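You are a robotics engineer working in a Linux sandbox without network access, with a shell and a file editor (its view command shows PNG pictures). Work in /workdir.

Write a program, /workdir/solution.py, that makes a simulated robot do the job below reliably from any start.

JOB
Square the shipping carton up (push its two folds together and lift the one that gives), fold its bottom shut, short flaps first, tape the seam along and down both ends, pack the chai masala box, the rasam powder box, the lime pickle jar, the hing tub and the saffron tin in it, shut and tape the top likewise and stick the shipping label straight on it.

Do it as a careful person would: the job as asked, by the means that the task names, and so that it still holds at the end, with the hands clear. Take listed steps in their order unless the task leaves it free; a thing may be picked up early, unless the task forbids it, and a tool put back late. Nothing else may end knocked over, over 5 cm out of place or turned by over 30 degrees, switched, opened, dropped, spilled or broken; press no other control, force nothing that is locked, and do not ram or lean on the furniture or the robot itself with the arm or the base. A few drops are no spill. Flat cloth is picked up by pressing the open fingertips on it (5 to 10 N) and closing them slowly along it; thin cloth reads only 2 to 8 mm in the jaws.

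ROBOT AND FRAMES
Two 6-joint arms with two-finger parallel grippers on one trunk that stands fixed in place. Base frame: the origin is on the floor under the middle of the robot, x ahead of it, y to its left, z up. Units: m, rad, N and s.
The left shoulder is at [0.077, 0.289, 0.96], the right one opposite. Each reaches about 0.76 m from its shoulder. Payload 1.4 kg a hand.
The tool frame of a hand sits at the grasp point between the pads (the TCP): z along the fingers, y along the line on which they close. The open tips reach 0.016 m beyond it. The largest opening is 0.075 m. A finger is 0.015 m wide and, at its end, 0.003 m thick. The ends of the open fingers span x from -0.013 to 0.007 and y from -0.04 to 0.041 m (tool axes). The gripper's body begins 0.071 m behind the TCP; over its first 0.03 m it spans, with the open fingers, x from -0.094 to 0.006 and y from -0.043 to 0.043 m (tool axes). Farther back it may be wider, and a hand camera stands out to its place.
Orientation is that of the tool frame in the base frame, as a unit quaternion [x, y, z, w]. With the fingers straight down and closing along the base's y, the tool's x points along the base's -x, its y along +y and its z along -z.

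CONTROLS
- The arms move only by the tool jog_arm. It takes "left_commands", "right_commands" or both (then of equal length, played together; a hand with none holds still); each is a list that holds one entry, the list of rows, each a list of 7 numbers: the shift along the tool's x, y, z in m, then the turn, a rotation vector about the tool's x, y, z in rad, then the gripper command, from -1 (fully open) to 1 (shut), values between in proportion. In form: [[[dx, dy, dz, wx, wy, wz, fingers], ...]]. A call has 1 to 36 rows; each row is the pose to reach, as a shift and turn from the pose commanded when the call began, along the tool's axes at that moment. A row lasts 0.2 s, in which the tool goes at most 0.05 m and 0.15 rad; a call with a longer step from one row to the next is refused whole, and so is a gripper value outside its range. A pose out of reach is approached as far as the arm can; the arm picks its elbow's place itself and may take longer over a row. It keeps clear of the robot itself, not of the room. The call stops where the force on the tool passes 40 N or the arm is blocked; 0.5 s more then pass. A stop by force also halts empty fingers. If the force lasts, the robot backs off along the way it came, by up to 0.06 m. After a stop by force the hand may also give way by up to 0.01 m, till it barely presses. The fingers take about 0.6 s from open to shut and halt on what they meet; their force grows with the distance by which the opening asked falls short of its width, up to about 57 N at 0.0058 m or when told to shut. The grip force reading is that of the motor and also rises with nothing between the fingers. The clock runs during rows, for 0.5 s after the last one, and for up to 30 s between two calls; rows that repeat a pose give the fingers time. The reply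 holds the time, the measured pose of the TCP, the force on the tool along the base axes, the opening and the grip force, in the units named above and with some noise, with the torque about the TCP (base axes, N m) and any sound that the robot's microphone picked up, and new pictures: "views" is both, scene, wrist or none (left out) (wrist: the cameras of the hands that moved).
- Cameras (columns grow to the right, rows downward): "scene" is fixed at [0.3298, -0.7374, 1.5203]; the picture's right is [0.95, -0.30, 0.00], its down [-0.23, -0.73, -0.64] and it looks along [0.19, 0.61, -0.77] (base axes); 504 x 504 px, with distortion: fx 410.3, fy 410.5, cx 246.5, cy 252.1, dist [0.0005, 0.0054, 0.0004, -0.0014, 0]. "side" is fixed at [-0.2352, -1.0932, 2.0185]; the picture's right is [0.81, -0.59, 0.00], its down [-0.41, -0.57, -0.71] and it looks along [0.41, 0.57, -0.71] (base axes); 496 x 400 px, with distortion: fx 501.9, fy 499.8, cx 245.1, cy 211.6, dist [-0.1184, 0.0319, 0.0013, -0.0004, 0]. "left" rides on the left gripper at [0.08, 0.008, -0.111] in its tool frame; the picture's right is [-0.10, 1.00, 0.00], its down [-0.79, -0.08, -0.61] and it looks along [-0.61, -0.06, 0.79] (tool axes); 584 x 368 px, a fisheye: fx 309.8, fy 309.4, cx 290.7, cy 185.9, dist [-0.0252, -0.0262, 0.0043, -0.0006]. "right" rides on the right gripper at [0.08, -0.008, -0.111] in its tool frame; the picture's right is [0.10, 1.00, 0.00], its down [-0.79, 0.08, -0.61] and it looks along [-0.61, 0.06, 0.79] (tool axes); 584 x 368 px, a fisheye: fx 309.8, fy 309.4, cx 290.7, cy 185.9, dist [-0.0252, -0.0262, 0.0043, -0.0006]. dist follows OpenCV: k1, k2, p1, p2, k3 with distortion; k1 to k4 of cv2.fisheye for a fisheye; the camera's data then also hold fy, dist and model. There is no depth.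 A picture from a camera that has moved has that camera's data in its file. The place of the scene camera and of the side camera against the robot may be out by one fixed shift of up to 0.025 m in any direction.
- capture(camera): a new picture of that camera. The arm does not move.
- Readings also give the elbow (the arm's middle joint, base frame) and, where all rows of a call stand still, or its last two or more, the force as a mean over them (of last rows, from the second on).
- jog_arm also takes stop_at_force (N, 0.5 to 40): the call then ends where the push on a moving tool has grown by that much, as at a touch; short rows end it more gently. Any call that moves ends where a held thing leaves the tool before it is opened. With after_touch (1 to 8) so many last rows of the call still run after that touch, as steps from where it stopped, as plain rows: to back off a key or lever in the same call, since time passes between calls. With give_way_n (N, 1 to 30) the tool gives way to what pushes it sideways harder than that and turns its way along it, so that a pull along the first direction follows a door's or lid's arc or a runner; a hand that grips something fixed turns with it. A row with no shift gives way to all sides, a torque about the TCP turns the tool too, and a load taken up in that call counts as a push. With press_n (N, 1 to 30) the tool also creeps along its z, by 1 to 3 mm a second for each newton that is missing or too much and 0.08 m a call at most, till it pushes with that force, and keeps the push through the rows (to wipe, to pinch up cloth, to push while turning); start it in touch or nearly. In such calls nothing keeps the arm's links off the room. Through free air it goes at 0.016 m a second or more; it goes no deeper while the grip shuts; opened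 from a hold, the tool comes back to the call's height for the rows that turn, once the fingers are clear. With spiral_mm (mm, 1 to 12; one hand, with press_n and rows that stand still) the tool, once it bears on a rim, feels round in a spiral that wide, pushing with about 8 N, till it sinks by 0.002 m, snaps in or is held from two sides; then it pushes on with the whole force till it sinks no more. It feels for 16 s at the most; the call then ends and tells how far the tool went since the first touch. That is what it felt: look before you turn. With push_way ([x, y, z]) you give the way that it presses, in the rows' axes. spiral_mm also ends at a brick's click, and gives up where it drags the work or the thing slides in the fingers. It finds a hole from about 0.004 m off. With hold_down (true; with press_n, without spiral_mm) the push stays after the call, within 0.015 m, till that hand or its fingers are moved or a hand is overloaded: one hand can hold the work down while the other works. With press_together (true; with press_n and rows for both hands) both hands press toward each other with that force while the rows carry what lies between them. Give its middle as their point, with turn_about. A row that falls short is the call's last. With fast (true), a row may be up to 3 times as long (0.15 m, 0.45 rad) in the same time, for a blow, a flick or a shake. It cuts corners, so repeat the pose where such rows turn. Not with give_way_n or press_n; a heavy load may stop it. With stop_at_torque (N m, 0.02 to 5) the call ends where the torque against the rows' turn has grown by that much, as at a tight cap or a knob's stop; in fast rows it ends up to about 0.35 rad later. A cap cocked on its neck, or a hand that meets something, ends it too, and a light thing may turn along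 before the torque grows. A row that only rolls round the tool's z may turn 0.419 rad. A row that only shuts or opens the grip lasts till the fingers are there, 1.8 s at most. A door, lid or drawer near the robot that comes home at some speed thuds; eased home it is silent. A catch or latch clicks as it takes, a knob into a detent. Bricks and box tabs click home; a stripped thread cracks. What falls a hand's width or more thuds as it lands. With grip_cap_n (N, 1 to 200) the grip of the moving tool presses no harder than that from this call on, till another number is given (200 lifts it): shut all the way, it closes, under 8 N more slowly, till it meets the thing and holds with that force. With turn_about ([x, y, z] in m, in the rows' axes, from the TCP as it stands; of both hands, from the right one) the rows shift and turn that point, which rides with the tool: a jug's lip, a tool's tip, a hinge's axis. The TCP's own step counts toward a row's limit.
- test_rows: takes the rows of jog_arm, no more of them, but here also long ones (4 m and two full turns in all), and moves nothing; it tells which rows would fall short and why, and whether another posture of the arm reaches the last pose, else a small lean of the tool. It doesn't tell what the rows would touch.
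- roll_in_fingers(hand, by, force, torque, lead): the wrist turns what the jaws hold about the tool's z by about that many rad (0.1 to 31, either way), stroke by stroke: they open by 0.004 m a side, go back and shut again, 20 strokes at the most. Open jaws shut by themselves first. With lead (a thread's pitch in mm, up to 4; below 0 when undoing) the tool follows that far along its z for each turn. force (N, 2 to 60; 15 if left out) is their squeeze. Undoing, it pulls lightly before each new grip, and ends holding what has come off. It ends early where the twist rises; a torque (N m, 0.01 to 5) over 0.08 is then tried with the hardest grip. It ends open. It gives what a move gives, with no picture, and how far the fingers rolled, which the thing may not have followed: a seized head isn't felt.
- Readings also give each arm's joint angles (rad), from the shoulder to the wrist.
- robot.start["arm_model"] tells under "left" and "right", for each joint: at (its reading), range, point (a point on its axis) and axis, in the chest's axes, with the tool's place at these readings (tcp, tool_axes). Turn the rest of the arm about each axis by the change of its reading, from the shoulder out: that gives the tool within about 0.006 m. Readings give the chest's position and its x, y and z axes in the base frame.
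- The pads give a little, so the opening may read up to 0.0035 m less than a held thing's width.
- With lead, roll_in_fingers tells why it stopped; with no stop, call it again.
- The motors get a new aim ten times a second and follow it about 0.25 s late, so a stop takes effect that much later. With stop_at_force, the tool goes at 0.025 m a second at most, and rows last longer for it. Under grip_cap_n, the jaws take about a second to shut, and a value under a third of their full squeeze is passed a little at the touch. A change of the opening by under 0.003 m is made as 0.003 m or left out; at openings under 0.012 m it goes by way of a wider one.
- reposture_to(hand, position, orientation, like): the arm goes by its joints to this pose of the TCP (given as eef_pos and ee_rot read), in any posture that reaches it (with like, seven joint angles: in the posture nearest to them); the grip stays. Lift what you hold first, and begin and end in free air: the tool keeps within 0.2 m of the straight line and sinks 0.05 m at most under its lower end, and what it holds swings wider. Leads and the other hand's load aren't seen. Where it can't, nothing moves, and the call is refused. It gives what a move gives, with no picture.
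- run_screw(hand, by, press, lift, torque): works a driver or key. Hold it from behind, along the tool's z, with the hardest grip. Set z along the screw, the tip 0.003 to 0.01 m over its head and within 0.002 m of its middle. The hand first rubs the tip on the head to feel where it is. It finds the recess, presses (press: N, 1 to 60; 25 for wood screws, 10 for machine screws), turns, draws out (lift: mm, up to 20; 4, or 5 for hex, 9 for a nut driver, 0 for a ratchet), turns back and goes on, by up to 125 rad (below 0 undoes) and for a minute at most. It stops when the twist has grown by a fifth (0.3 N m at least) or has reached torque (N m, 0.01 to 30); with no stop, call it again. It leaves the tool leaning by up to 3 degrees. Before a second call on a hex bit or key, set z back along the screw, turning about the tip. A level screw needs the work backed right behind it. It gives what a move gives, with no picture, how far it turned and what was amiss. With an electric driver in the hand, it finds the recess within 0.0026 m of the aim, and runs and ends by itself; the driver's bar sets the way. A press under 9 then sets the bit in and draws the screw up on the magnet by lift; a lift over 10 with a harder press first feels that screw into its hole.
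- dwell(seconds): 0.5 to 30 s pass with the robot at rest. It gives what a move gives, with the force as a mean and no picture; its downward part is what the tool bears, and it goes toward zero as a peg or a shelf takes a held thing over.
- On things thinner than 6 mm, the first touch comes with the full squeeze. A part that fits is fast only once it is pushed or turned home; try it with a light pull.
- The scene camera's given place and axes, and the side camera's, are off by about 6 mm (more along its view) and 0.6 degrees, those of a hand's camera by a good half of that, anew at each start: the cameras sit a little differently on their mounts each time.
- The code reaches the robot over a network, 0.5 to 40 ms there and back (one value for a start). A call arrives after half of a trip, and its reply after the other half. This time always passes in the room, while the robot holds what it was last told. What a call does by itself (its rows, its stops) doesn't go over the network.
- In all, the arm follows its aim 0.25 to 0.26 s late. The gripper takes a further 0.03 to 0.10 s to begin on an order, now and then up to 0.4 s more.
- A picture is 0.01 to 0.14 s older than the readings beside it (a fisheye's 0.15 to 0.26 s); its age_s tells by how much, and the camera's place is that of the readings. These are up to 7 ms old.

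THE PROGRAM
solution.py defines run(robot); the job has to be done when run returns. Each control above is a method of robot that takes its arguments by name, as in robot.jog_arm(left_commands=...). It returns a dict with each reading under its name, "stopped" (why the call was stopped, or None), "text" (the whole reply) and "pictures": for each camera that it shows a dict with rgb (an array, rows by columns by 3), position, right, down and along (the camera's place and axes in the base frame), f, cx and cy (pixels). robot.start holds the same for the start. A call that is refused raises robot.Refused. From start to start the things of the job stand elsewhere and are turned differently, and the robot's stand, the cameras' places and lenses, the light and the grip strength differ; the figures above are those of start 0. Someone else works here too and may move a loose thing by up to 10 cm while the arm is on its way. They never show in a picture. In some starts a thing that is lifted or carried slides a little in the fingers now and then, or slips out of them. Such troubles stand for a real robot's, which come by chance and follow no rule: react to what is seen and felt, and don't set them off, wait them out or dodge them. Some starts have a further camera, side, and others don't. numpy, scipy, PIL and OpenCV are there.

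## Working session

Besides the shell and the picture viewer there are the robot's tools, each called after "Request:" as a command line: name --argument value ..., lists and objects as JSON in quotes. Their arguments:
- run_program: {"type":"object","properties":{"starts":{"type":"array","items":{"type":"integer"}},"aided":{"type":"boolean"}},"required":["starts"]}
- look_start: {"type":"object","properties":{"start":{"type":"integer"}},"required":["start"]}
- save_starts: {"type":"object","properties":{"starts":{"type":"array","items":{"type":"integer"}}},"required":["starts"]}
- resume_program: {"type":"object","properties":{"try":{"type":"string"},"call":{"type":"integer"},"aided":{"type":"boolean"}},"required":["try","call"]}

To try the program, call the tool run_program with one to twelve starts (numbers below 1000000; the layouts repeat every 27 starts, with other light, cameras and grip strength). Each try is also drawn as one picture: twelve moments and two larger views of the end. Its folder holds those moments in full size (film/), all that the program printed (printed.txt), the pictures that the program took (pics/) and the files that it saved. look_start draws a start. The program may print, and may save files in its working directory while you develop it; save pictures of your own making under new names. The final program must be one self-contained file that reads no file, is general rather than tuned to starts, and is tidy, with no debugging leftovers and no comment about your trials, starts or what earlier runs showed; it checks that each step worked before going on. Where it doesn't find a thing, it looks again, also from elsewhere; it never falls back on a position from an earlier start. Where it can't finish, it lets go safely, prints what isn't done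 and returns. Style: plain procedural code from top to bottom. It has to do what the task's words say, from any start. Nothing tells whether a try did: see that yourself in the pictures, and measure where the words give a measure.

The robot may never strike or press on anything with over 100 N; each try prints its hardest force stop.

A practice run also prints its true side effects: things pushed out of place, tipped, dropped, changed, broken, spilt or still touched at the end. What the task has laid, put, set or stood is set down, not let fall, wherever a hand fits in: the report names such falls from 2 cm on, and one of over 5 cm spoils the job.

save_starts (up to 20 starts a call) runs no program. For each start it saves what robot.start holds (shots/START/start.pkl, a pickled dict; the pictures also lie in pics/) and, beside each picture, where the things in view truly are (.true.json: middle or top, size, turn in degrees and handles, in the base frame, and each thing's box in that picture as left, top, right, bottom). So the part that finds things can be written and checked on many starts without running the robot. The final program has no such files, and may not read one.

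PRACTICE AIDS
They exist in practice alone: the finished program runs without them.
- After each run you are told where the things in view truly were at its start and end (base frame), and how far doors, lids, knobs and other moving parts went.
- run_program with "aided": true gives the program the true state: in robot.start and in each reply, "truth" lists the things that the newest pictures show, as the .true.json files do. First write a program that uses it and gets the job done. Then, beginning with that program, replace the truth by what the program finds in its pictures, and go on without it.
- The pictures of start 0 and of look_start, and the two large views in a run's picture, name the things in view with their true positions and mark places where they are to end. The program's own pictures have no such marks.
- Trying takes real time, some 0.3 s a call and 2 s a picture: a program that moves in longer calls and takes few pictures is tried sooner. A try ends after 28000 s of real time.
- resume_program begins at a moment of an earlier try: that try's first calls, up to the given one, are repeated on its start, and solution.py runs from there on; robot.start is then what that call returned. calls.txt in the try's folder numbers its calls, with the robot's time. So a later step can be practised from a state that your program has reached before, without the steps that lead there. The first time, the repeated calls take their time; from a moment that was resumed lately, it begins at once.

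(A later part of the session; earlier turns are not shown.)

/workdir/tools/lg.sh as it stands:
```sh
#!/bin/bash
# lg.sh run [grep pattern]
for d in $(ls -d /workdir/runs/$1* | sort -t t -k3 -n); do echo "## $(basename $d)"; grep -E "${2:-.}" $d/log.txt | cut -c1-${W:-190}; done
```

```bash
cd /workdir; ls; wc -l src/*; cat src/pack.py
```

```text
bak
cmd
data
dev
exp
exp1.py
joints.log
old
pics
runs
shots
solution.py
src
start0
tools
v
      0 src/__pycache__
     69 src/calib.py
    148 src/carton.py
    239 src/erect.py
    168 src/fold.py
    108 src/geo.py
    262 src/handling.py
     97 src/harness.py
      1 src/head.txt
     87 src/job.py
      0 src/joints.log
    293 src/motion.py
    136 src/pack.py
     73 src/scene.py
    252 src/seal.py
    127 src/space.py
    196 src/things.py
    223 src/vision.py
   2479 total
from seal import *

# Places in the carton, in the order they are filled: across, along it by the hand's tilt, and the goods that go there.
FAR_END, MIDDLE = {45: -0.091, 41: -0.089, 49: -0.092}, {30: -0.031, 26: -0.028, 34: -0.033, 38: -0.035}
NEAR_END = {18: 0.075, 13: 0.08, 8: 0.08, 24: 0.068, 30: 0.06}
SMALL, BOXES = ('saffron tin', 'hing tub'), ('chai masala box', 'rasam powder box')
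SLOTS = [(0.029, FAR_END, SMALL), (-0.031, FAR_END, SMALL), (-0.002, MIDDLE, ('lime pickle jar',)), (0.022, NEAR_END, BOXES), (-0.032, NEAR_END, BOXES)]


def way_in(name, v, u, turn, tilt):
    """The left hand's way down into the open carton with one of the goods, as steep as its reach allows."""
    box = (G.box.c, G.box.psi)
    p = spot(box, v, u, TABLE + 0.013 + grip_height(name, tilt) - box[0][2])
    middle = rot(Z, box[1]) @ V(-0.6 * v, np.clip(u - 0.02 * (abs(u) < 0.05), -0.07, 0.06) - u, 0)

    def steep(p):
        return p, lean(turn, next((t for t in range(tilt, 76, 2) if solve('left', p, lean(turn, t))[1] > 0.2), 76))
    return [steep(p + middle + Z * 0.2), steep(p + middle + Z * 0.11), (p + middle * 0.7 + Z * 0.05, lean(turn, tilt)), (p, lean(turn, tilt))]


def pack_one(name, v, tilts):
    """Puts one of the goods at a place in the carton; returns whether it could be taken for that."""
    def ease(turn, tilt, width):
        return merit('left', way_in(name, v, tilts[tilt], turn, tilt)[1:], (), ('table', name), width + 0.012)

    def choose(x):
        ways = {}
        for grasp in grasps(name, x, tilts, True):
            ways.setdefault(grasp[2], grasp)
        turns = math.degrees(G.box.psi) - 90 + V(0, 5, -5, 10, -10, 15, -15, 20)
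        best = max(((min(ease(turn, g[2], g[3]), g[0] + 0.005), turn, g) for g in ways.values() for turn in turns), key=lambda e: e[0], default=None)
        if best: log('   slot', name, round(best[0], 3), round(best[1]), np.round(best[2], 3))  # dev
        G.turn_in = best and best[1]
        return best and best[2]

    def ways():
        way = way_in(name, v, tilts[G.carried[2]], G.turn_in, G.carried[2])
        return way, way[-2::-1]
    return bring(name, choose, ways)


def pack():
    """Packs the goods, the far end of the carton first."""
    left, G.needed = list(GOODS), np.zeros((0, 4))
    for v, tilts, kinds in SLOTS:
        recheck(left)
        names, moved = [name for name in kinds if name in left], []
        while not (done := next((name for name in names if pack_one(name, v, tilts)), None)):
            others = sorted(set(left) - set(names), key=lambda name: np.linalg.norm((G.at[name] - G.at[names[0]])[:2]))
            moved.append(next((name for name in names + others if name not in moved and park(name, tilts if name in names else ())), None))
            if moved[-1] is None:
                raise Trouble(f'the {names[0]} cannot be reached')
        left.remove(done)
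        see_box('right')
    for name in GOODS:
        del G.blocks[name]


def laying_pose(way, u, z, tilt=72, grip=1.0):
    """The left hand's pose with the label's free end over the far long flap; way is (turn against the label, tilt, roll) of its pinch."""
    return tip(spot((G.box.c, G.box.psi), 0.042, u, z), lean(math.degrees(G.box.psi) - 90 + way[0], tilt, way[2]), grip)


def take_label():
    """Pinches the label's free end and draws it off the feeder; returns the way it is held."""
    for _ in range(4):
        x = G.at['label']

        def at(way, back, up, grip=1.0):
            return tip(placed(x, V(-0.037 - 0.008 * abs(math.sin(deg(way[0]))) - back, 0, 0.075 + up)), lean(math.degrees(x[2]) + way[0], *way[1:]), grip)

        def ease(way):
            poses = [at(way, 0, 0), at(way, 0.05, 0), at(way, 0.09, 0.09), laying_pose(way, 0.02, 0.085, 76), laying_pose(way, 0.14, 0.04)]
            return min(0.012, merit('left', poses, ('feeder', 'label'), (), 0.036)) - 1.2e-4 * abs(way[0]) - 4e-4 * abs(way[1] - 78)
        way = max(((twist, tilt, roll) for twist in (0, -15, -30, -45) for tilt in (78, 70, 62) for roll in (90, -90)), key=ease)
        travel({'left': at(way, 0.05, 0.004)}, grip=0.0)
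        settle('left')
        seen = find_label([snap(n) for n in ('left', *G.watchers)], (x[0] - 0.02, x[0] + 0.02, x[1] - 0.02, x[1] + 0.02))
        if seen is not None and np.linalg.norm((seen - x)[:2]) < 0.02:
            go({'left': [at(way, 0, 0, 0.0)]}, step=0.008)
            settle('left')
            fingers('left', 0.5)
            fingers('left', 1.0)
            log('   pinch label', way, G.r['left_width'], G.r['left_grasp_force'])  # dev
            if pinched('left'):
                go({'left': [at(way, 0.02, 0.012)]}, step=0.005)
                go({'left': [at(way, 0.06, 0.04), at(way, 0.09, 0.09)]}, step=0.01)
                del G.blocks['label']
                return way
            go({'left': [at(way, 0, 0, 0.0), at(way, 0.05, 0.004, 0.0)]}, step=0.012)
        find('label')
    raise Trouble('the label could not be taken')


def check_label():
    """Looks whether the label lies straight on the carton."""
    box = see_box(*HANDS)

    def shape(x):
        return {'white / card tape': [spot(box, x[0], x[1], 0.003) + cuboid(-0.038, 0.038, -0.057, 0.057, 0, 0) @ rot(Z, box[1] + x[2]).T]}
    x, pure, full = match(G.cams, shape, (0.042, 0, 0), (0.01, 0.01, 0.08))
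    log('   label seen', (x[:2] * 1000).round(), round(math.degrees(x[2]), 1), pure, full)  # dev
    G.spy.label()  # dev
    if pure < 0.7 or full < 0.35 or abs(x[2]) > deg(12):
        raise Trouble('the label does not lie straight on the carton')


def stick_label():
    """Lays the label lengthwise on the far long flap and dabs it down."""
    see_box(*HANDS)
    find('label')
    way = take_label()
    box = see_box('right')

    def at(*a, **kw):
        return laying_pose(way, *a, **kw)

    def dab(u, z, down=0.0, v=0.042):
        return (*tip(spot(box, v, u, z), rot(Z, box[1]) @ lean(-10, 25, -80)), 1.0, -Z * down)
    G.held['left'] = np.array([(0, 0.05 * np.sign(way[2]), 0.09, 0.04)])
    travel({'left': at(0.05, 0.1, 76)})
    unload('left')
    go({'left': [at(0.02, 0.085, 76)]}, step=0.015)
    settle('left')
    go({'left': [at(0.02, 0.055, 76), at(0.028, 0.04, 76), at(0.035, 0.022, 74), at(0.037, 0.01)]}, step=0.008)
    travel({'right': dab(-0.04, 0.05)}, grip=1.0)
    settle('right')
    go({'right': [dab(-0.04, 0.002), dab(-0.04, 0.002, 8), dab(-0.04, 0.002, 8)]}, step=0.008)
    go({'left': [at(0.037, 0.012, grip=0.75)] * 3 + [at(0.055, 0.014, grip=0.75), at(0.08, 0.018, grip=0.75)]}, step=0.005)
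    go({'left': [at(0.14, 0.04, grip=0.75)]}, step=0.015)
    go({'right': [dab(-0.04, 0.002, 3), dab(-0.04, 0.02)]})
    travel({'left': LOOKOUT['left']}, grip=-1.0)
    for u in (-0.015, 0.015, 0.042):
        go({'right': [dab(u, 0.02), dab(u, 0.002), dab(u, 0.002, 7), dab(u, 0.002, 7), dab(u, 0.002, 2), dab(u, 0.02)]}, step=0.012)
    go({'right': [dab(0.042, 0.06)]})
    check_label()wc: src/__pycache__: Is a directory
```

```bash
cd /workdir; cat src/handling.py; cat src/job.py
```

```text
from scene import *

# The gun's roller, and balls that cover the gun.
ROLLER = V(0.1415, -0.0505, 0)
GUN_BALLS = np.array([(x, -0.019, 0, 0.017) for x in (-0.14, -0.11, -0.08, -0.05, -0.02)] +
                     [(0.039 + 0.028 * math.cos(a), 0.008 + 0.028 * math.sin(a), z, 0.026) for a in np.arange(6) * math.pi / 3 for z in (-0.006, 0.006)] +
                     [(0.1415, -0.0505, z, 0.012) for z in (-0.018, 0, 0.018)] + [(0.105, -0.03, z, 0.018) for z in (-0.012, 0.012)])


def grip_for(width):
    return max(-1.0, 1 - width / 0.0375)


def grip_height(name, tilt):
    """How high above its foot one of the goods is held; the boxes by their very top, so that the hand's camera clears the carton's flaps."""
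    return GOODS[name][2] - (0.003 if tilt <= 30 and not GOODS[name][3] else 0.012)


def good_pose(name, x, turn, tilt, back=0.0):
    """The left hand's pose for holding one of the goods, or backed off from there."""
    R = lean(turn, tilt)
    return placed(x, Z * grip_height(name, tilt)) + unit(Z - R[:, 2] / 2) * back, R


def grasps(name, x, tilts, narrow=False):
    """Ways to take one of the goods at x, the easiest first: (merit, heading, tilt, width)."""
    a, b, _, is_round, _ = GOODS[name]
    ways = [(t, a) for t in range(-150, 91, 15)] if is_round else [(math.degrees(x[2]) + 90 * k, (b, a)[k % 2]) for k in range(0, 4, 2 if narrow else 1)]
    rated = [(merit('left', [good_pose(name, x, turn, tilt, back) for back in (0, 0.028, 0.055)], ('table',), (name,), min(0.075, width + 0.022))
              - 0.008 * (width > b) - 1e-4 * i - 2e-5 * abs((turn - heading('left', x) + 180) % 360 - 180), turn, tilt, width) for turn, width in ways for i, tilt in enumerate(tilts)]
    return sorted((e for e in rated if e[0] > 0), reverse=True)


def good_balls(name, x, turn, tilt):
    """Balls, in the tool's frame, that cover one of the goods once it is taken at x."""
    a, b, high, _, _ = GOODS[name]
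    (p, R), r = good_pose(name, x, turn, tilt), min(b, high) / 2
    return np.array([(*((placed(x, V(along, 0, z)) - p) @ R), b / 2) for along in ((b - a) / 2, (a - b) / 2) for z in (r, high - r)])


def pick(name, choose):
    """Takes one of the goods by the grasp that choose(place) gives; returns that grasp, or None where it gives none."""
    confirmed = False
    for _ in range(6):
        x = G.at[name]
        grasp = choose(x)
        if grasp is None:
            return None
        _, turn, tilt, width = grasp
        travel({'left': good_pose(name, x, turn, tilt, 0.055)}, grip=grip_for(width + 0.024))
        settle('left')
        seen = fit_good([snap(n) for n in ('left', *G.watchers)], name, x, [x[2]])
        if seen is not None and np.linalg.norm((seen - x) * (1, 1, 0.05)) < 0.018:
            twist = 0.0 if GOODS[name][3] else (seen[2] - x[2]) * 0.6
            x, turn = V(*seen[:2], x[2] + twist), turn + math.degrees(twist)
            note(name, x)
            G.spy.thing(name)  # dev
        elif not confirmed:
            confirmed = np.linalg.norm((find(name) - x)[:2]) < 0.008
            continue
        confirmed = False
        go({'left': [good_pose(name, x, turn, tilt, back) for back in (0.045, 0)]}, step=0.012)
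        settle('left')
        if lag('left')[2] < 0.008:
            fingers('left', 1.0, grip_cap_n=25)
            go({'left': [(aim('left')[0] + Z * 0.02, aim('left')[1])]}, step=0.012)
            log('   gripped', name, G.r['left_width'], width)  # dev
            if abs(G.r['left_width'] - width + 0.001) < 0.005:
                del G.blocks[name]
                G.held['left'], G.load['left'] = good_balls(name, x, turn, tilt), (0.1, np.zeros(3))
                G.carried = (name, x[2] - deg(turn), tilt, width)
                return G.carried
            go({'left': [good_pose(name, x, turn, tilt)]}, step=0.012)
        fingers('left', grip_for(width + 0.024), grip_cap_n=200)
        go({'left': [good_pose(name, x, turn, tilt, 0.06)]}, step=0.02)
        find(name)
    raise Trouble(f'the {name} could not be picked up')


def put(way, out):
    """Carries what the left hand holds along a way that ends where it is to stand, lets go and leaves by another.

    Where something stops it short of that, it is lifted and lowered again a little to one side."""
    name, twist, _, width = G.carried
    p, R = way[-1]
    back = unit(R[:, 0] * (1, 1, 0))
    travel({'left': way[0]})
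    settle('left')
    go({'left': way[:-1]}, step=0.015)
    for shift in (0 * Z, 0.008 * back, 0.008 * (back + R[:, 1]), 0.008 * (back - R[:, 1]), -0.006 * back):
        go({'left': [(p + shift + Z * up, R) for up in (0.04, 0.012)]}, step=0.012)
        if lag('left')[2] < 0.008:
            settle('left')
        go({'left': [(p + shift - Z * 0.003, R)] * 2}, step=0.006)
        log('   put', name, G.r['left_width'], (lag('left') * 1000).round())  # dev
        if lag('left')[2] < 0.013:
            break
        G.bias['left'] = np.zeros(6)
    if lag('left')[2] > 0.035:
        go({'left': way[-2::-1]}, step=0.02)
        raise Trouble(f'the {name} does not go down to its place')
    kept, p = G.r['left_width'] > width - 0.008, p + shift
    unload('left')
    G.carried = None
    fingers('left', grip_for(width + 0.012), grip_cap_n=200)
    go({'left': [(p + Z * 0.025, R)] + out}, step=0.02)
    note(name, V(*p[:2], math.atan2(-R[0, 1], R[1, 1]) + twist))
    return kept


def bring(name, choose, ways):
    """Takes one of the goods and puts it down by ways(), anew if it slips; returns whether there was a grasp for that."""
    for _ in range(4):
        if not pick(name, choose):
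            return False
        try:
            if put(*ways()):
                return True
        except Slipped:
            G.carried = None
            p, R = aim('left')
            go({'left': [(p + Z * 0.03, R, 0.0)]}, grip_cap_n=200)
        find(name)
    raise Trouble(f'the {name} keeps slipping')


def in_the_way(place, high, margin):
    """Whether a thing at some place would be near the room that the work on the carton needs."""
    return gaps(G.needed[:, :3], G.needed[:, 3], [block((*place[:2], TABLE + high / 2), 0, (0.05, 0.05, high))]).min(initial=1) < margin


def free_places(name):
    """Places on the left of the table, clear of the work, where one of the goods could stand; the roomiest first."""
    P = ground(G.table[0] + 0.045, 0.64, 0.1, min(G.table[1] - 0.045, 0.36), TABLE + 0.03, 0.02).reshape(-1, 3)
    gap = gaps(P, 0.03, [b for n, b in G.blocks.items() if n not in ('table', name)])
    order = np.argsort(0.05 * np.linalg.norm(P[:, :2] - (0.45, 0.26), axis=1) - np.minimum(gap, 0.06))
    return [P[i, :2] for i in order if gap[i] > 0.015 and not in_the_way(P[i], GOODS[name][2], 0.016)]


def park(name, tilts=()):
    """Sets one of the goods aside, where it can later be taken with one of some tilts. Returns whether there was a way."""
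    def choose(x):
        for grasp in grasps(name, x, (20, 10, 30, 0, 40, 50, 56, 61, 66))[:6]:
            for place in free_places(name)[:25]:
                for turn in heading('left', place) + V(0, -30, 30, -60, 60, -90, 90):
                    G.aside = (V(*place, x[2] + deg(turn - grasp[1])), turn)
                    poses = [good_pose(name, G.aside[0], turn, grasp[2], back) for back in (0, 0.055)]
                    if merit('left', poses, ('table',), (name,), grasp[3] + 0.02) > 0.01 and (not tilts or grasps(name, G.aside[0], tilts, True)):
                        return grasp
        return None
    return bring(name, choose, lambda: way_down(*G.aside))


def way_down(x, turn):
    """The left hand's ways for standing what it holds on the table, and for leaving it."""
    name, _, tilt, _ = G.carried
    p, R = good_pose(name, x, turn, tilt)
    return [(p + Z * 0.04, R), (p, R)], [good_pose(name, x, turn, tilt, 0.06)]


def set_aside():
    if G.carried:
        place = free_places(G.carried[0])[0]
        put(*way_down(V(*place, 0), heading('left', place)))


def gun_grasp(tilt, flipped):
    """The right hand's pose on the handle in the gun's frame; flipped, its camera is toward the nose."""
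    return V(-0.052, -0.019, -0.003), rot(Y, -deg(tilt)) @ DOWN @ rot(Z, math.pi * flipped)


WORK_GRASP = gun_grasp(30, True)


def on_gun(x, grasp, up=0.0):
    return placed(x, grasp[0] + Z * (0.029 + up)), rot(Z, x[2]) @ grasp[1]


def gun_ease(x, grasp):
    return merit('right', [on_gun(x, grasp, up) for up in (0, 0.07)], ('table',), ('gun', 'handle', 'carton'), 0.05)


def carry_gun(grasp):
    p, R = G.grasp = grasp
    G.load['right'], G.point['right'] = (0.36, R.T @ (V(0.02, -0.005, 0) - p)), R.T @ (ROLLER - p)
    G.held['right'] = np.column_stack([(GUN_BALLS[:, :3] - p) @ R, GUN_BALLS[:, 3]])


def take_gun(choose):
    """Takes the gun by the grasp that choose(place) gives; returns whether it gave one."""
    for _ in range(6):
        x = G.at['gun']
        grasp = choose(x)
        if grasp is None:
            return False
        travel({'right': on_gun(x, grasp, 0.07)}, grip=-0.4)
        settle('right')
        seen, pure, full = match([snap(n) for n in ('right', *G.watchers)], gun_shape, x, (0.006, 0.006, 0.06), 0.03)
        log('   gun at hover', (seen - x).round(3), pure, full)  # dev
        if pure < 0.8 or full < 0.4 or np.linalg.norm((seen - x) * (1, 1, 0.1)) > 0.025:
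            find('gun')
            continue
        note('gun', seen)
        G.spy.thing('gun')  # dev
        go({'right': [on_gun(seen, grasp, up) for up in (0.05, 0)]}, step=0.015)
        settle('right')
        if lag('right')[2] < 0.008:
            fingers('right', 1.0)
            log('   gripped gun', G.r['right_width'], G.r['right_grasp_force'])  # dev
            if abs(G.r['right_width'] - 0.0215) < 0.004:
                del G.blocks['gun'], G.blocks['handle']
                carry_gun(grasp)
                go({'right': [on_gun(seen, grasp, 0.03)] * 2}, step=0.01)
                return True
            fingers('right', -0.4)
        go({'right': [on_gun(seen, grasp, 0.07)]})
        find('gun')
    raise Trouble('the tape gun could not be picked up')


def lay_gun(x):
    travel({'right': on_gun(x, G.grasp, 0.03)}, pace=0.08)
    settle('right')
    go({'right': [on_gun(x, G.grasp, 0.004)]}, step=0.01)
    unload('right')
    go({'right': [on_gun(x, G.grasp)] * 2})
    fingers('right', -0.4)
    go({'right': [on_gun(x, G.grasp, 0.07)]})
    note('gun', x)
    G.spy.thing('gun')  # dev


def with_gun(work):
    """Does some work with the gun, and anew when the gun slips out of the hand."""
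    for _ in range(4):
        try:
            return work()
        except Slipped:
            p, R = aim('right')
            go({'right': [(p, R, -0.4, 0 * Z), (p + Z * 0.05, R)]})
            find('gun')
    raise Trouble('the tape gun keeps slipping')


def move_gun(goal):
    """Lays the gun elsewhere; returns where it was."""
    def choose(x):
        places.append(x)
        ways = [gun_grasp(tilt, flipped) for flipped in (False, True) for tilt in (15, 25, 5, 35, 45)]
        return max(ways, key=lambda g: min(gun_ease(x, g), gun_ease(goal, g)))
    places = []
    with_gun(lambda: take_gun(choose) and lay_gun(goal))
    return places[0]


def fetch_gun():
    """Takes the gun as it is held for taping."""
    for _ in range(3):
        if take_gun(lambda x: WORK_GRASP if gun_ease(x, WORK_GRASP) > 0 else None):
            return
        move_gun(G.rack)
    raise Trouble('the tape gun lies out of reach')
from pack import *


def work_zone(work):
    """The room that the standing carton and the left hand need round a place."""
    c = V(*work, TABLE + 2 * RIM)
    poses = [clamp_pose('left', V(work[0] + dx, work[1], TABLE + z), 0.0, turn, 0.03) for dx, z, turn in ((-0.026, 0.1, 0), (0.035, 0.087, 85))]
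    poses += [end_pose((c, deg(turn)), 0, 0.03) for turn in (0, 25, 48)]
    return room_for(poses, np.array([spot((c, deg(turn)), v, u, -0.07) for turn in (-5, 10, 25, 40, 52) for v in np.linspace(-0.085, 0.085, 5) for u in np.linspace(-0.12, 0.12, 7)]))


def choose_places():
    """Where the carton is opened, where its bottom is shut and where it is packed, clear of the label feeder, and where the gun waits."""
    def clear(zone, enough):
        return min(enough, gaps(zone[:, :3], zone[:, 3], [G.blocks['feeder'], G.blocks['label']]).min())

    def rack_ease(x):
        return min(gun_ease(x, WORK_GRASP), gun_ease(x, gun_grasp(15, False)), x[1] - G.table[2] - 0.08, G.bench[1] - 0.335 - x[1])
    benches = [V(max(x, G.table[0] + 0.115), y) for y in np.arange(-0.22, -0.321, -0.02) for x in (0.47, 0.445, 0.42)]
    G.bench = max(benches, key=lambda place: clear(opening(V(*place, 0))[1], 0.018))
    works = [V(max(x, G.table[0] + 0.105), y) for y in np.arange(-0.14, -0.181, -0.01) for x in (0.44, 0.425, 0.41)]
    G.work = max(works, key=lambda place: clear(work_zone(place), 0.005))
    nearer = [V(max(x, G.table[0] + 0.105), y) for y in np.arange(-0.115, -0.176, -0.01) for x in (0.428, 0.412)]
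    G.packing = max(nearer, key=lambda place: clear(work_zone(place), 0.008))
    log('   clear', clear(opening(V(*G.bench, 0))[1], 1), clear(work_zone(G.work), 1))  # dev
    G.rack = max((V(x, y, deg(turn)) for y in (-0.61, -0.63, -0.59, -0.65, -0.67) for x in (0.46, 0.43) for turn in (30, 25)), key=rack_ease)
    log('   places', G.bench, G.work, G.packing, G.rack, np.round(G.table, 3))  # dev


def prepare():
    """Calibrates, looks round, and clears the gun and the goods out of the way."""
    G.flat = calibrate()
    G.blocks['carton'] = block((*G.flat[:2], TABLE + 0.007), G.flat[2], (0.272, 0.41, 0.014))
    survey()
    choose_places()
    G.home = move_gun(G.rack)
    clear_away(np.vstack([work_zone(G.work), work_zone(G.packing)]))


def shut_bottom():
    crease_short()
    fold_short()
    fold_far()
    fold_near()


def shut_top():
    see_box(*HANDS)
    fold_short()
    fold_far()
    fold_near()


def tidy():
    if G.home is not None:
        move_gun(G.home)
    travel(LOOKOUT, grip=-1.0)


STEPS = [('clearing the table', prepare), ('squaring the carton up', square_up), ('standing it up', stand_up), ('folding its bottom shut', shut_bottom),
         ('taping the bottom', seal), ('turning it over', flip), ('packing', pack), ('folding its top shut', shut_top),
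         ('taping the top', seal), ('sticking the label on', stick_label), ('putting the tape gun back', tidy)]


def let_go():
    """Ends all pushing, sets down what the hands carry, puts the gun back and draws the hands clear."""
    def leave(h):
        p, R = aim(h)
        grip = G.grip[h] if G.load[h] else min(G.grip[h], 0.0)
        go({h: [(p, R, grip, 0 * Z), (p, R), (p + Z * 0.04 - R[:, 2] * 0.02, R)]}, step=0.012)
    for step in (lambda: leave('right'), lambda: leave('left'), lambda: G.load['right'] and lay_gun(G.rack), set_aside, tidy):
        try:
            step()
        except Exception as trouble:
            print(f'While letting go: {trouble}.')


def run(robot):
    begin(robot)
    for i, (name, step) in enumerate(STEPS):
        try:
            step()
        except Exception as trouble:
            print(f'Stopped while {name}: {trouble}. Not done: {", ".join(name for name, _ in STEPS[i:])}.')
            let_go()
            return
    print('The carton is packed, taped and labelled.')
```

```bash
cd /workdir; W=170 tools/lg.sh 103 ' put |slot|gripped|snap|pinch label' | head -120; ls runs/103_start7/pics | tail -80 | tr '\n' ' '
```

```text
## 103_start7
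[14 38s]    slots 93.38014
[37 66s]    gripped gun 0.0218 51.5
[53 88s]    gripped chai masala box 0.033 0.034
[60 98s]    put chai masala box 0.033 [ 1. -0. -0.]
[191 339s]    gripped gun 0.0218 50.8
[206 373s]    >> heard: snap
[207 376s]    >> heard: rip, snap
[218 398s]    >> heard: snap
[239 428s]    >> heard: snap
[268 478s]    >> heard: snap
[314 574s]    slot saffron tin 0.002 -89 [  0.01  -75.     49.      0.046]
[327 591s]    slot saffron tin 0.002 -89 [  0.01  -75.     49.      0.046]
[336 601s]    gripped saffron tin 0.0449 0.046
[344 616s]    put saffron tin 0.0447 [ 1. -2.  3.]
[349 620s]    slot hing tub 0.003 -99 [  0.025 -15.     49.      0.04 ]
[359 633s]    gripped hing tub 0.0391 0.04
[365 647s]    put hing tub 0.0391 [-1. -2.  1.]
[370 651s]    slot lime pickle jar 0.003 -75 [  0.024 -90.     30.      0.052]
[381 664s]    gripped lime pickle jar 0.0512 0.052
[389 679s]    put lime pickle jar 0.051 [ 1. -2.  6.]
[394 684s]    slot chai masala box 0.003 -95 [ 0.025  0.    18.     0.034]
[404 695s]    gripped chai masala box 0.033 0.034
[410 708s]    put chai masala box 0.033 [ 7. -3. 30.]
[412 711s]    put chai masala box 0.033 [ 3. -2. 18.]
[414 715s]    put chai masala box 0.033 [ 5. -5. 29.]
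[416 718s]    put chai masala box 0.033 [-2. -0.  0.]
[421 722s]    slot rasam powder box -0 -101 [  0.024 -46.986  18.      0.034]
[432 734s]    gripped rasam powder box 0.033 0.034
[438 747s]    put rasam powder box 0.0332 [  6. -41.  64.]
[440 750s]    put rasam powder box 0.0334 [  7. -42.  57.]
[442 753s]    put rasam powder box 0.033 [  6. -28.  24.]
[446 759s]    put rasam powder box 0.033 [3. 0. 7.]
[507 874s]    gripped gun 0.0218 50.5
[514 893s]    >> heard: snap
[561 968s]    >> heard: snap, rip
[562 971s]    >> heard: snap
[598 1028s]    pinch label (-45, 62, -90) 0.0002 50.9
[633 1082s]    gripped gun 0.0218 51.4
## 103_start11
[14 38s]    slots 91.648476
[36 67s]    gripped gun 0.0218 51.2
[53 88s]    gripped chai masala box 0.0332 0.034
[57 95s]    put chai masala box 0.0332 [1. 1. 0.]
[70 107s]    gripped rasam powder box 0.0546 0.056
[74 114s]    put rasam powder box 0.0546 [-0. -0.  2.]
[195 347s]    gripped gun 0.0218 51.2
[200 365s]    >> heard: snap
[215 390s]    >> heard: snap
[248 443s]    >> heard: snap
[296 542s]    slot saffron tin 0.002 -89 [  0.017 -45.     49.      0.046]
[307 554s]    gripped saffron tin 0.0443 0.046
[313 567s]    put saffron tin 0.0443 [ 2. -0. -1.]
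[318 572s]    slot hing tub 0.003 -98 [  0.02 -60.    49.     0.04]
[327 585s]    gripped hing tub 0.0389 0.04
[333 599s]    put hing tub 0.0389 [-0. -2.  1.]
[338 603s]    slot lime pickle jar 0.001 -73 [ 0.024  0.    34.     0.052]
[348 616s]    gripped lime pickle jar 0.0512 0.052
[356 631s]    put lime pickle jar 0.0512 [0. 2. 0.]
[361 636s]    slot chai masala box 0.003 -88 [ 0.025  0.    18.     0.034]
[370 647s]    gripped chai masala box 0.033 0.034
[376 660s]    put chai masala box 0.033 [ 3. -0. 15.]
[378 664s]    put chai masala box 0.033 [ 2. -3. 12.]
[383 668s]    slot rasam powder box 0.005 -94 [   0.023 -278.52    13.       0.034]
[392 682s]    gripped rasam powder box 0.0332 0.034
[401 701s]    put rasam powder box 0.0332 [-1.  1. -1.]
[459 810s]    gripped gun 0.0218 50.7
[465 826s]    >> heard: snap
[523 920s]    >> heard: snap, rip
[525 925s]    >> heard: snap
[558 977s]    pinch label (-45, 62, -90) 0.0002 51.3
[593 1035s]    gripped gun 0.0218 51
## 103_start19
[14 38s]    slots 123.4843
[37 66s]    gripped gun 0.0218 53.1
[56 89s]    gripped lime pickle jar 0.0512 0.052
[63 100s]    put lime pickle jar 0.0512 [0. 0. 4.]
[93 137s]    gripped hing tub 0.039 0.04
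[101 146s]    put hing tub 0.039 [ 3. -2.  5.]
[199 346s]    gripped gun 0.0218 52.6
[206 366s]    >> heard: snap
[220 391s]    >> heard: snap
[256 446s]    >> heard: snap
[305 548s]    slot saffron tin 0.002 -88 [ 0.012 75.    49.     0.046]
[314 561s]    gripped saffron tin 0.0448 0.046
[322 579s]    put saffron tin 0.0448 [ 2. -2.  3.]
[327 583s]    slot hing tub 0.003 -98 [  0.024 -75.     49.      0.04 ]
[338 598s]    gripped hing tub 0.039 0.04
[346 612s]    put hing tub 0.039 [2. 0. 3.]
[351 617s]    slot lime pickle jar 0.001 -73 [ 0.025  0.    34.     0.052]
[360 630s]    gripped lime pickle jar 0.0515 0.052
[368 646s]    put lime pickle jar 0.0515 [-0. -1. -2.]
[373 650s]    slot chai masala box 0.003 -87 [  0.024 308.347  18.      0.034]
[383 661s]    gripped chai masala box 0.033 0.034
[387 671s]    put chai masala box 0.033 [ 5. -0. 14.]
[391 677s]    put chai masala box 0.033 [ 0.  3. -2.]
[396 681s]    slot rasam powder box 0.005 -93 [  0.02  -68.192  13.      0.034]
[405 691s]    gripped rasam powder box 0.033 0.034
[413 705s]    put rasam powder box 0.033 [1. 1. 1.]
[474 816s]    gripped gun 0.0218 53.2
[482 838s]    >> heard: snap
[530 916s]    >> heard: snap
[569 972s]    pinch label (-30, 62, 90) 0.0019 53
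[606 1030s]    gripped gun 0.0218 52.9
## 103_start23
[14 38s]    slots 106.15377
[37 66s]    gripped gun 0.0218 57.5
[56 90s]    gripped saffron tin 0.0449 0.046
[61 98s]    put saffron tin 0.0449 [2. 1. 2.]
[74 112s]    gripped lime pickle jar 0.0515 0.052
[82 123s]    put lime pickle jar 0.0515 [-1. -0.  2.]
[208 357s]    gripped gun 0.0218 58.1
[215 377s]    >> heard: snap
[264 455s]    >> heard: snap
[313 554s]    slot saffron tin 0.002 -88 [  0.005 -45.     49.      0.046]
[326 570s]    slot saffron tin 0.002 -88 [ 0.009 75.    49.     0.046]
[337 585s]    gripped saffron tin 0.045 0.046
[346 606s]    put saffron tin 0.045 [-2. -1.  1.]
[351 610s]    slot hing tub 0.003 -98 [  0.024 -60.     49.      0.04 ]
[359 621s]    gripped hing tub 0.0389 0.04
530_right.json 530_right.png 531_scene.json 531_scene.png 532_side.json 532_side.png 537_right.json 537_right.png 538_scene.json 538_scene.png 539_side.json 539_side.png 552_left.json 552_left.png 553_scene.json 553_scene.png 554_side.json 554_side.png 562_left.json 562_left.png 563_scene.json 563_scene.png 564_side.json 564_side.png 569_left.json 569_left.png 570_scene.json 570_scene.png 571_side.json 571_side.png 602_left.json 602_left.png 603_scene.json 603_scene.png 604_side.json 604_side.png 614_left.json 614_left.png 615_right.json 615_right.png 616_scene.json 616_scene.png 617_side.json 617_side.png 619_left.json 619_left.png 621_left.json 621_left.png 623_left.json 623_left.png 624_scene.json 624_scene.png 625_side.json 625_side.png 629_left.json 629_left.png 630_scene.json 630_scene.png 631_side.json 631_side.png 637_right.json 637_right.png 638_scene.json 638_scene.png 639_side.json 639_side.png 656_left.json 656_left.png 657_right.json 657_right.png 658_scene.json 658_scene.png 659_side.json 659_side.png 663_right.json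 663_right.png 664_scene.json 664_scene.png 665_side.json 665_side.png 
```

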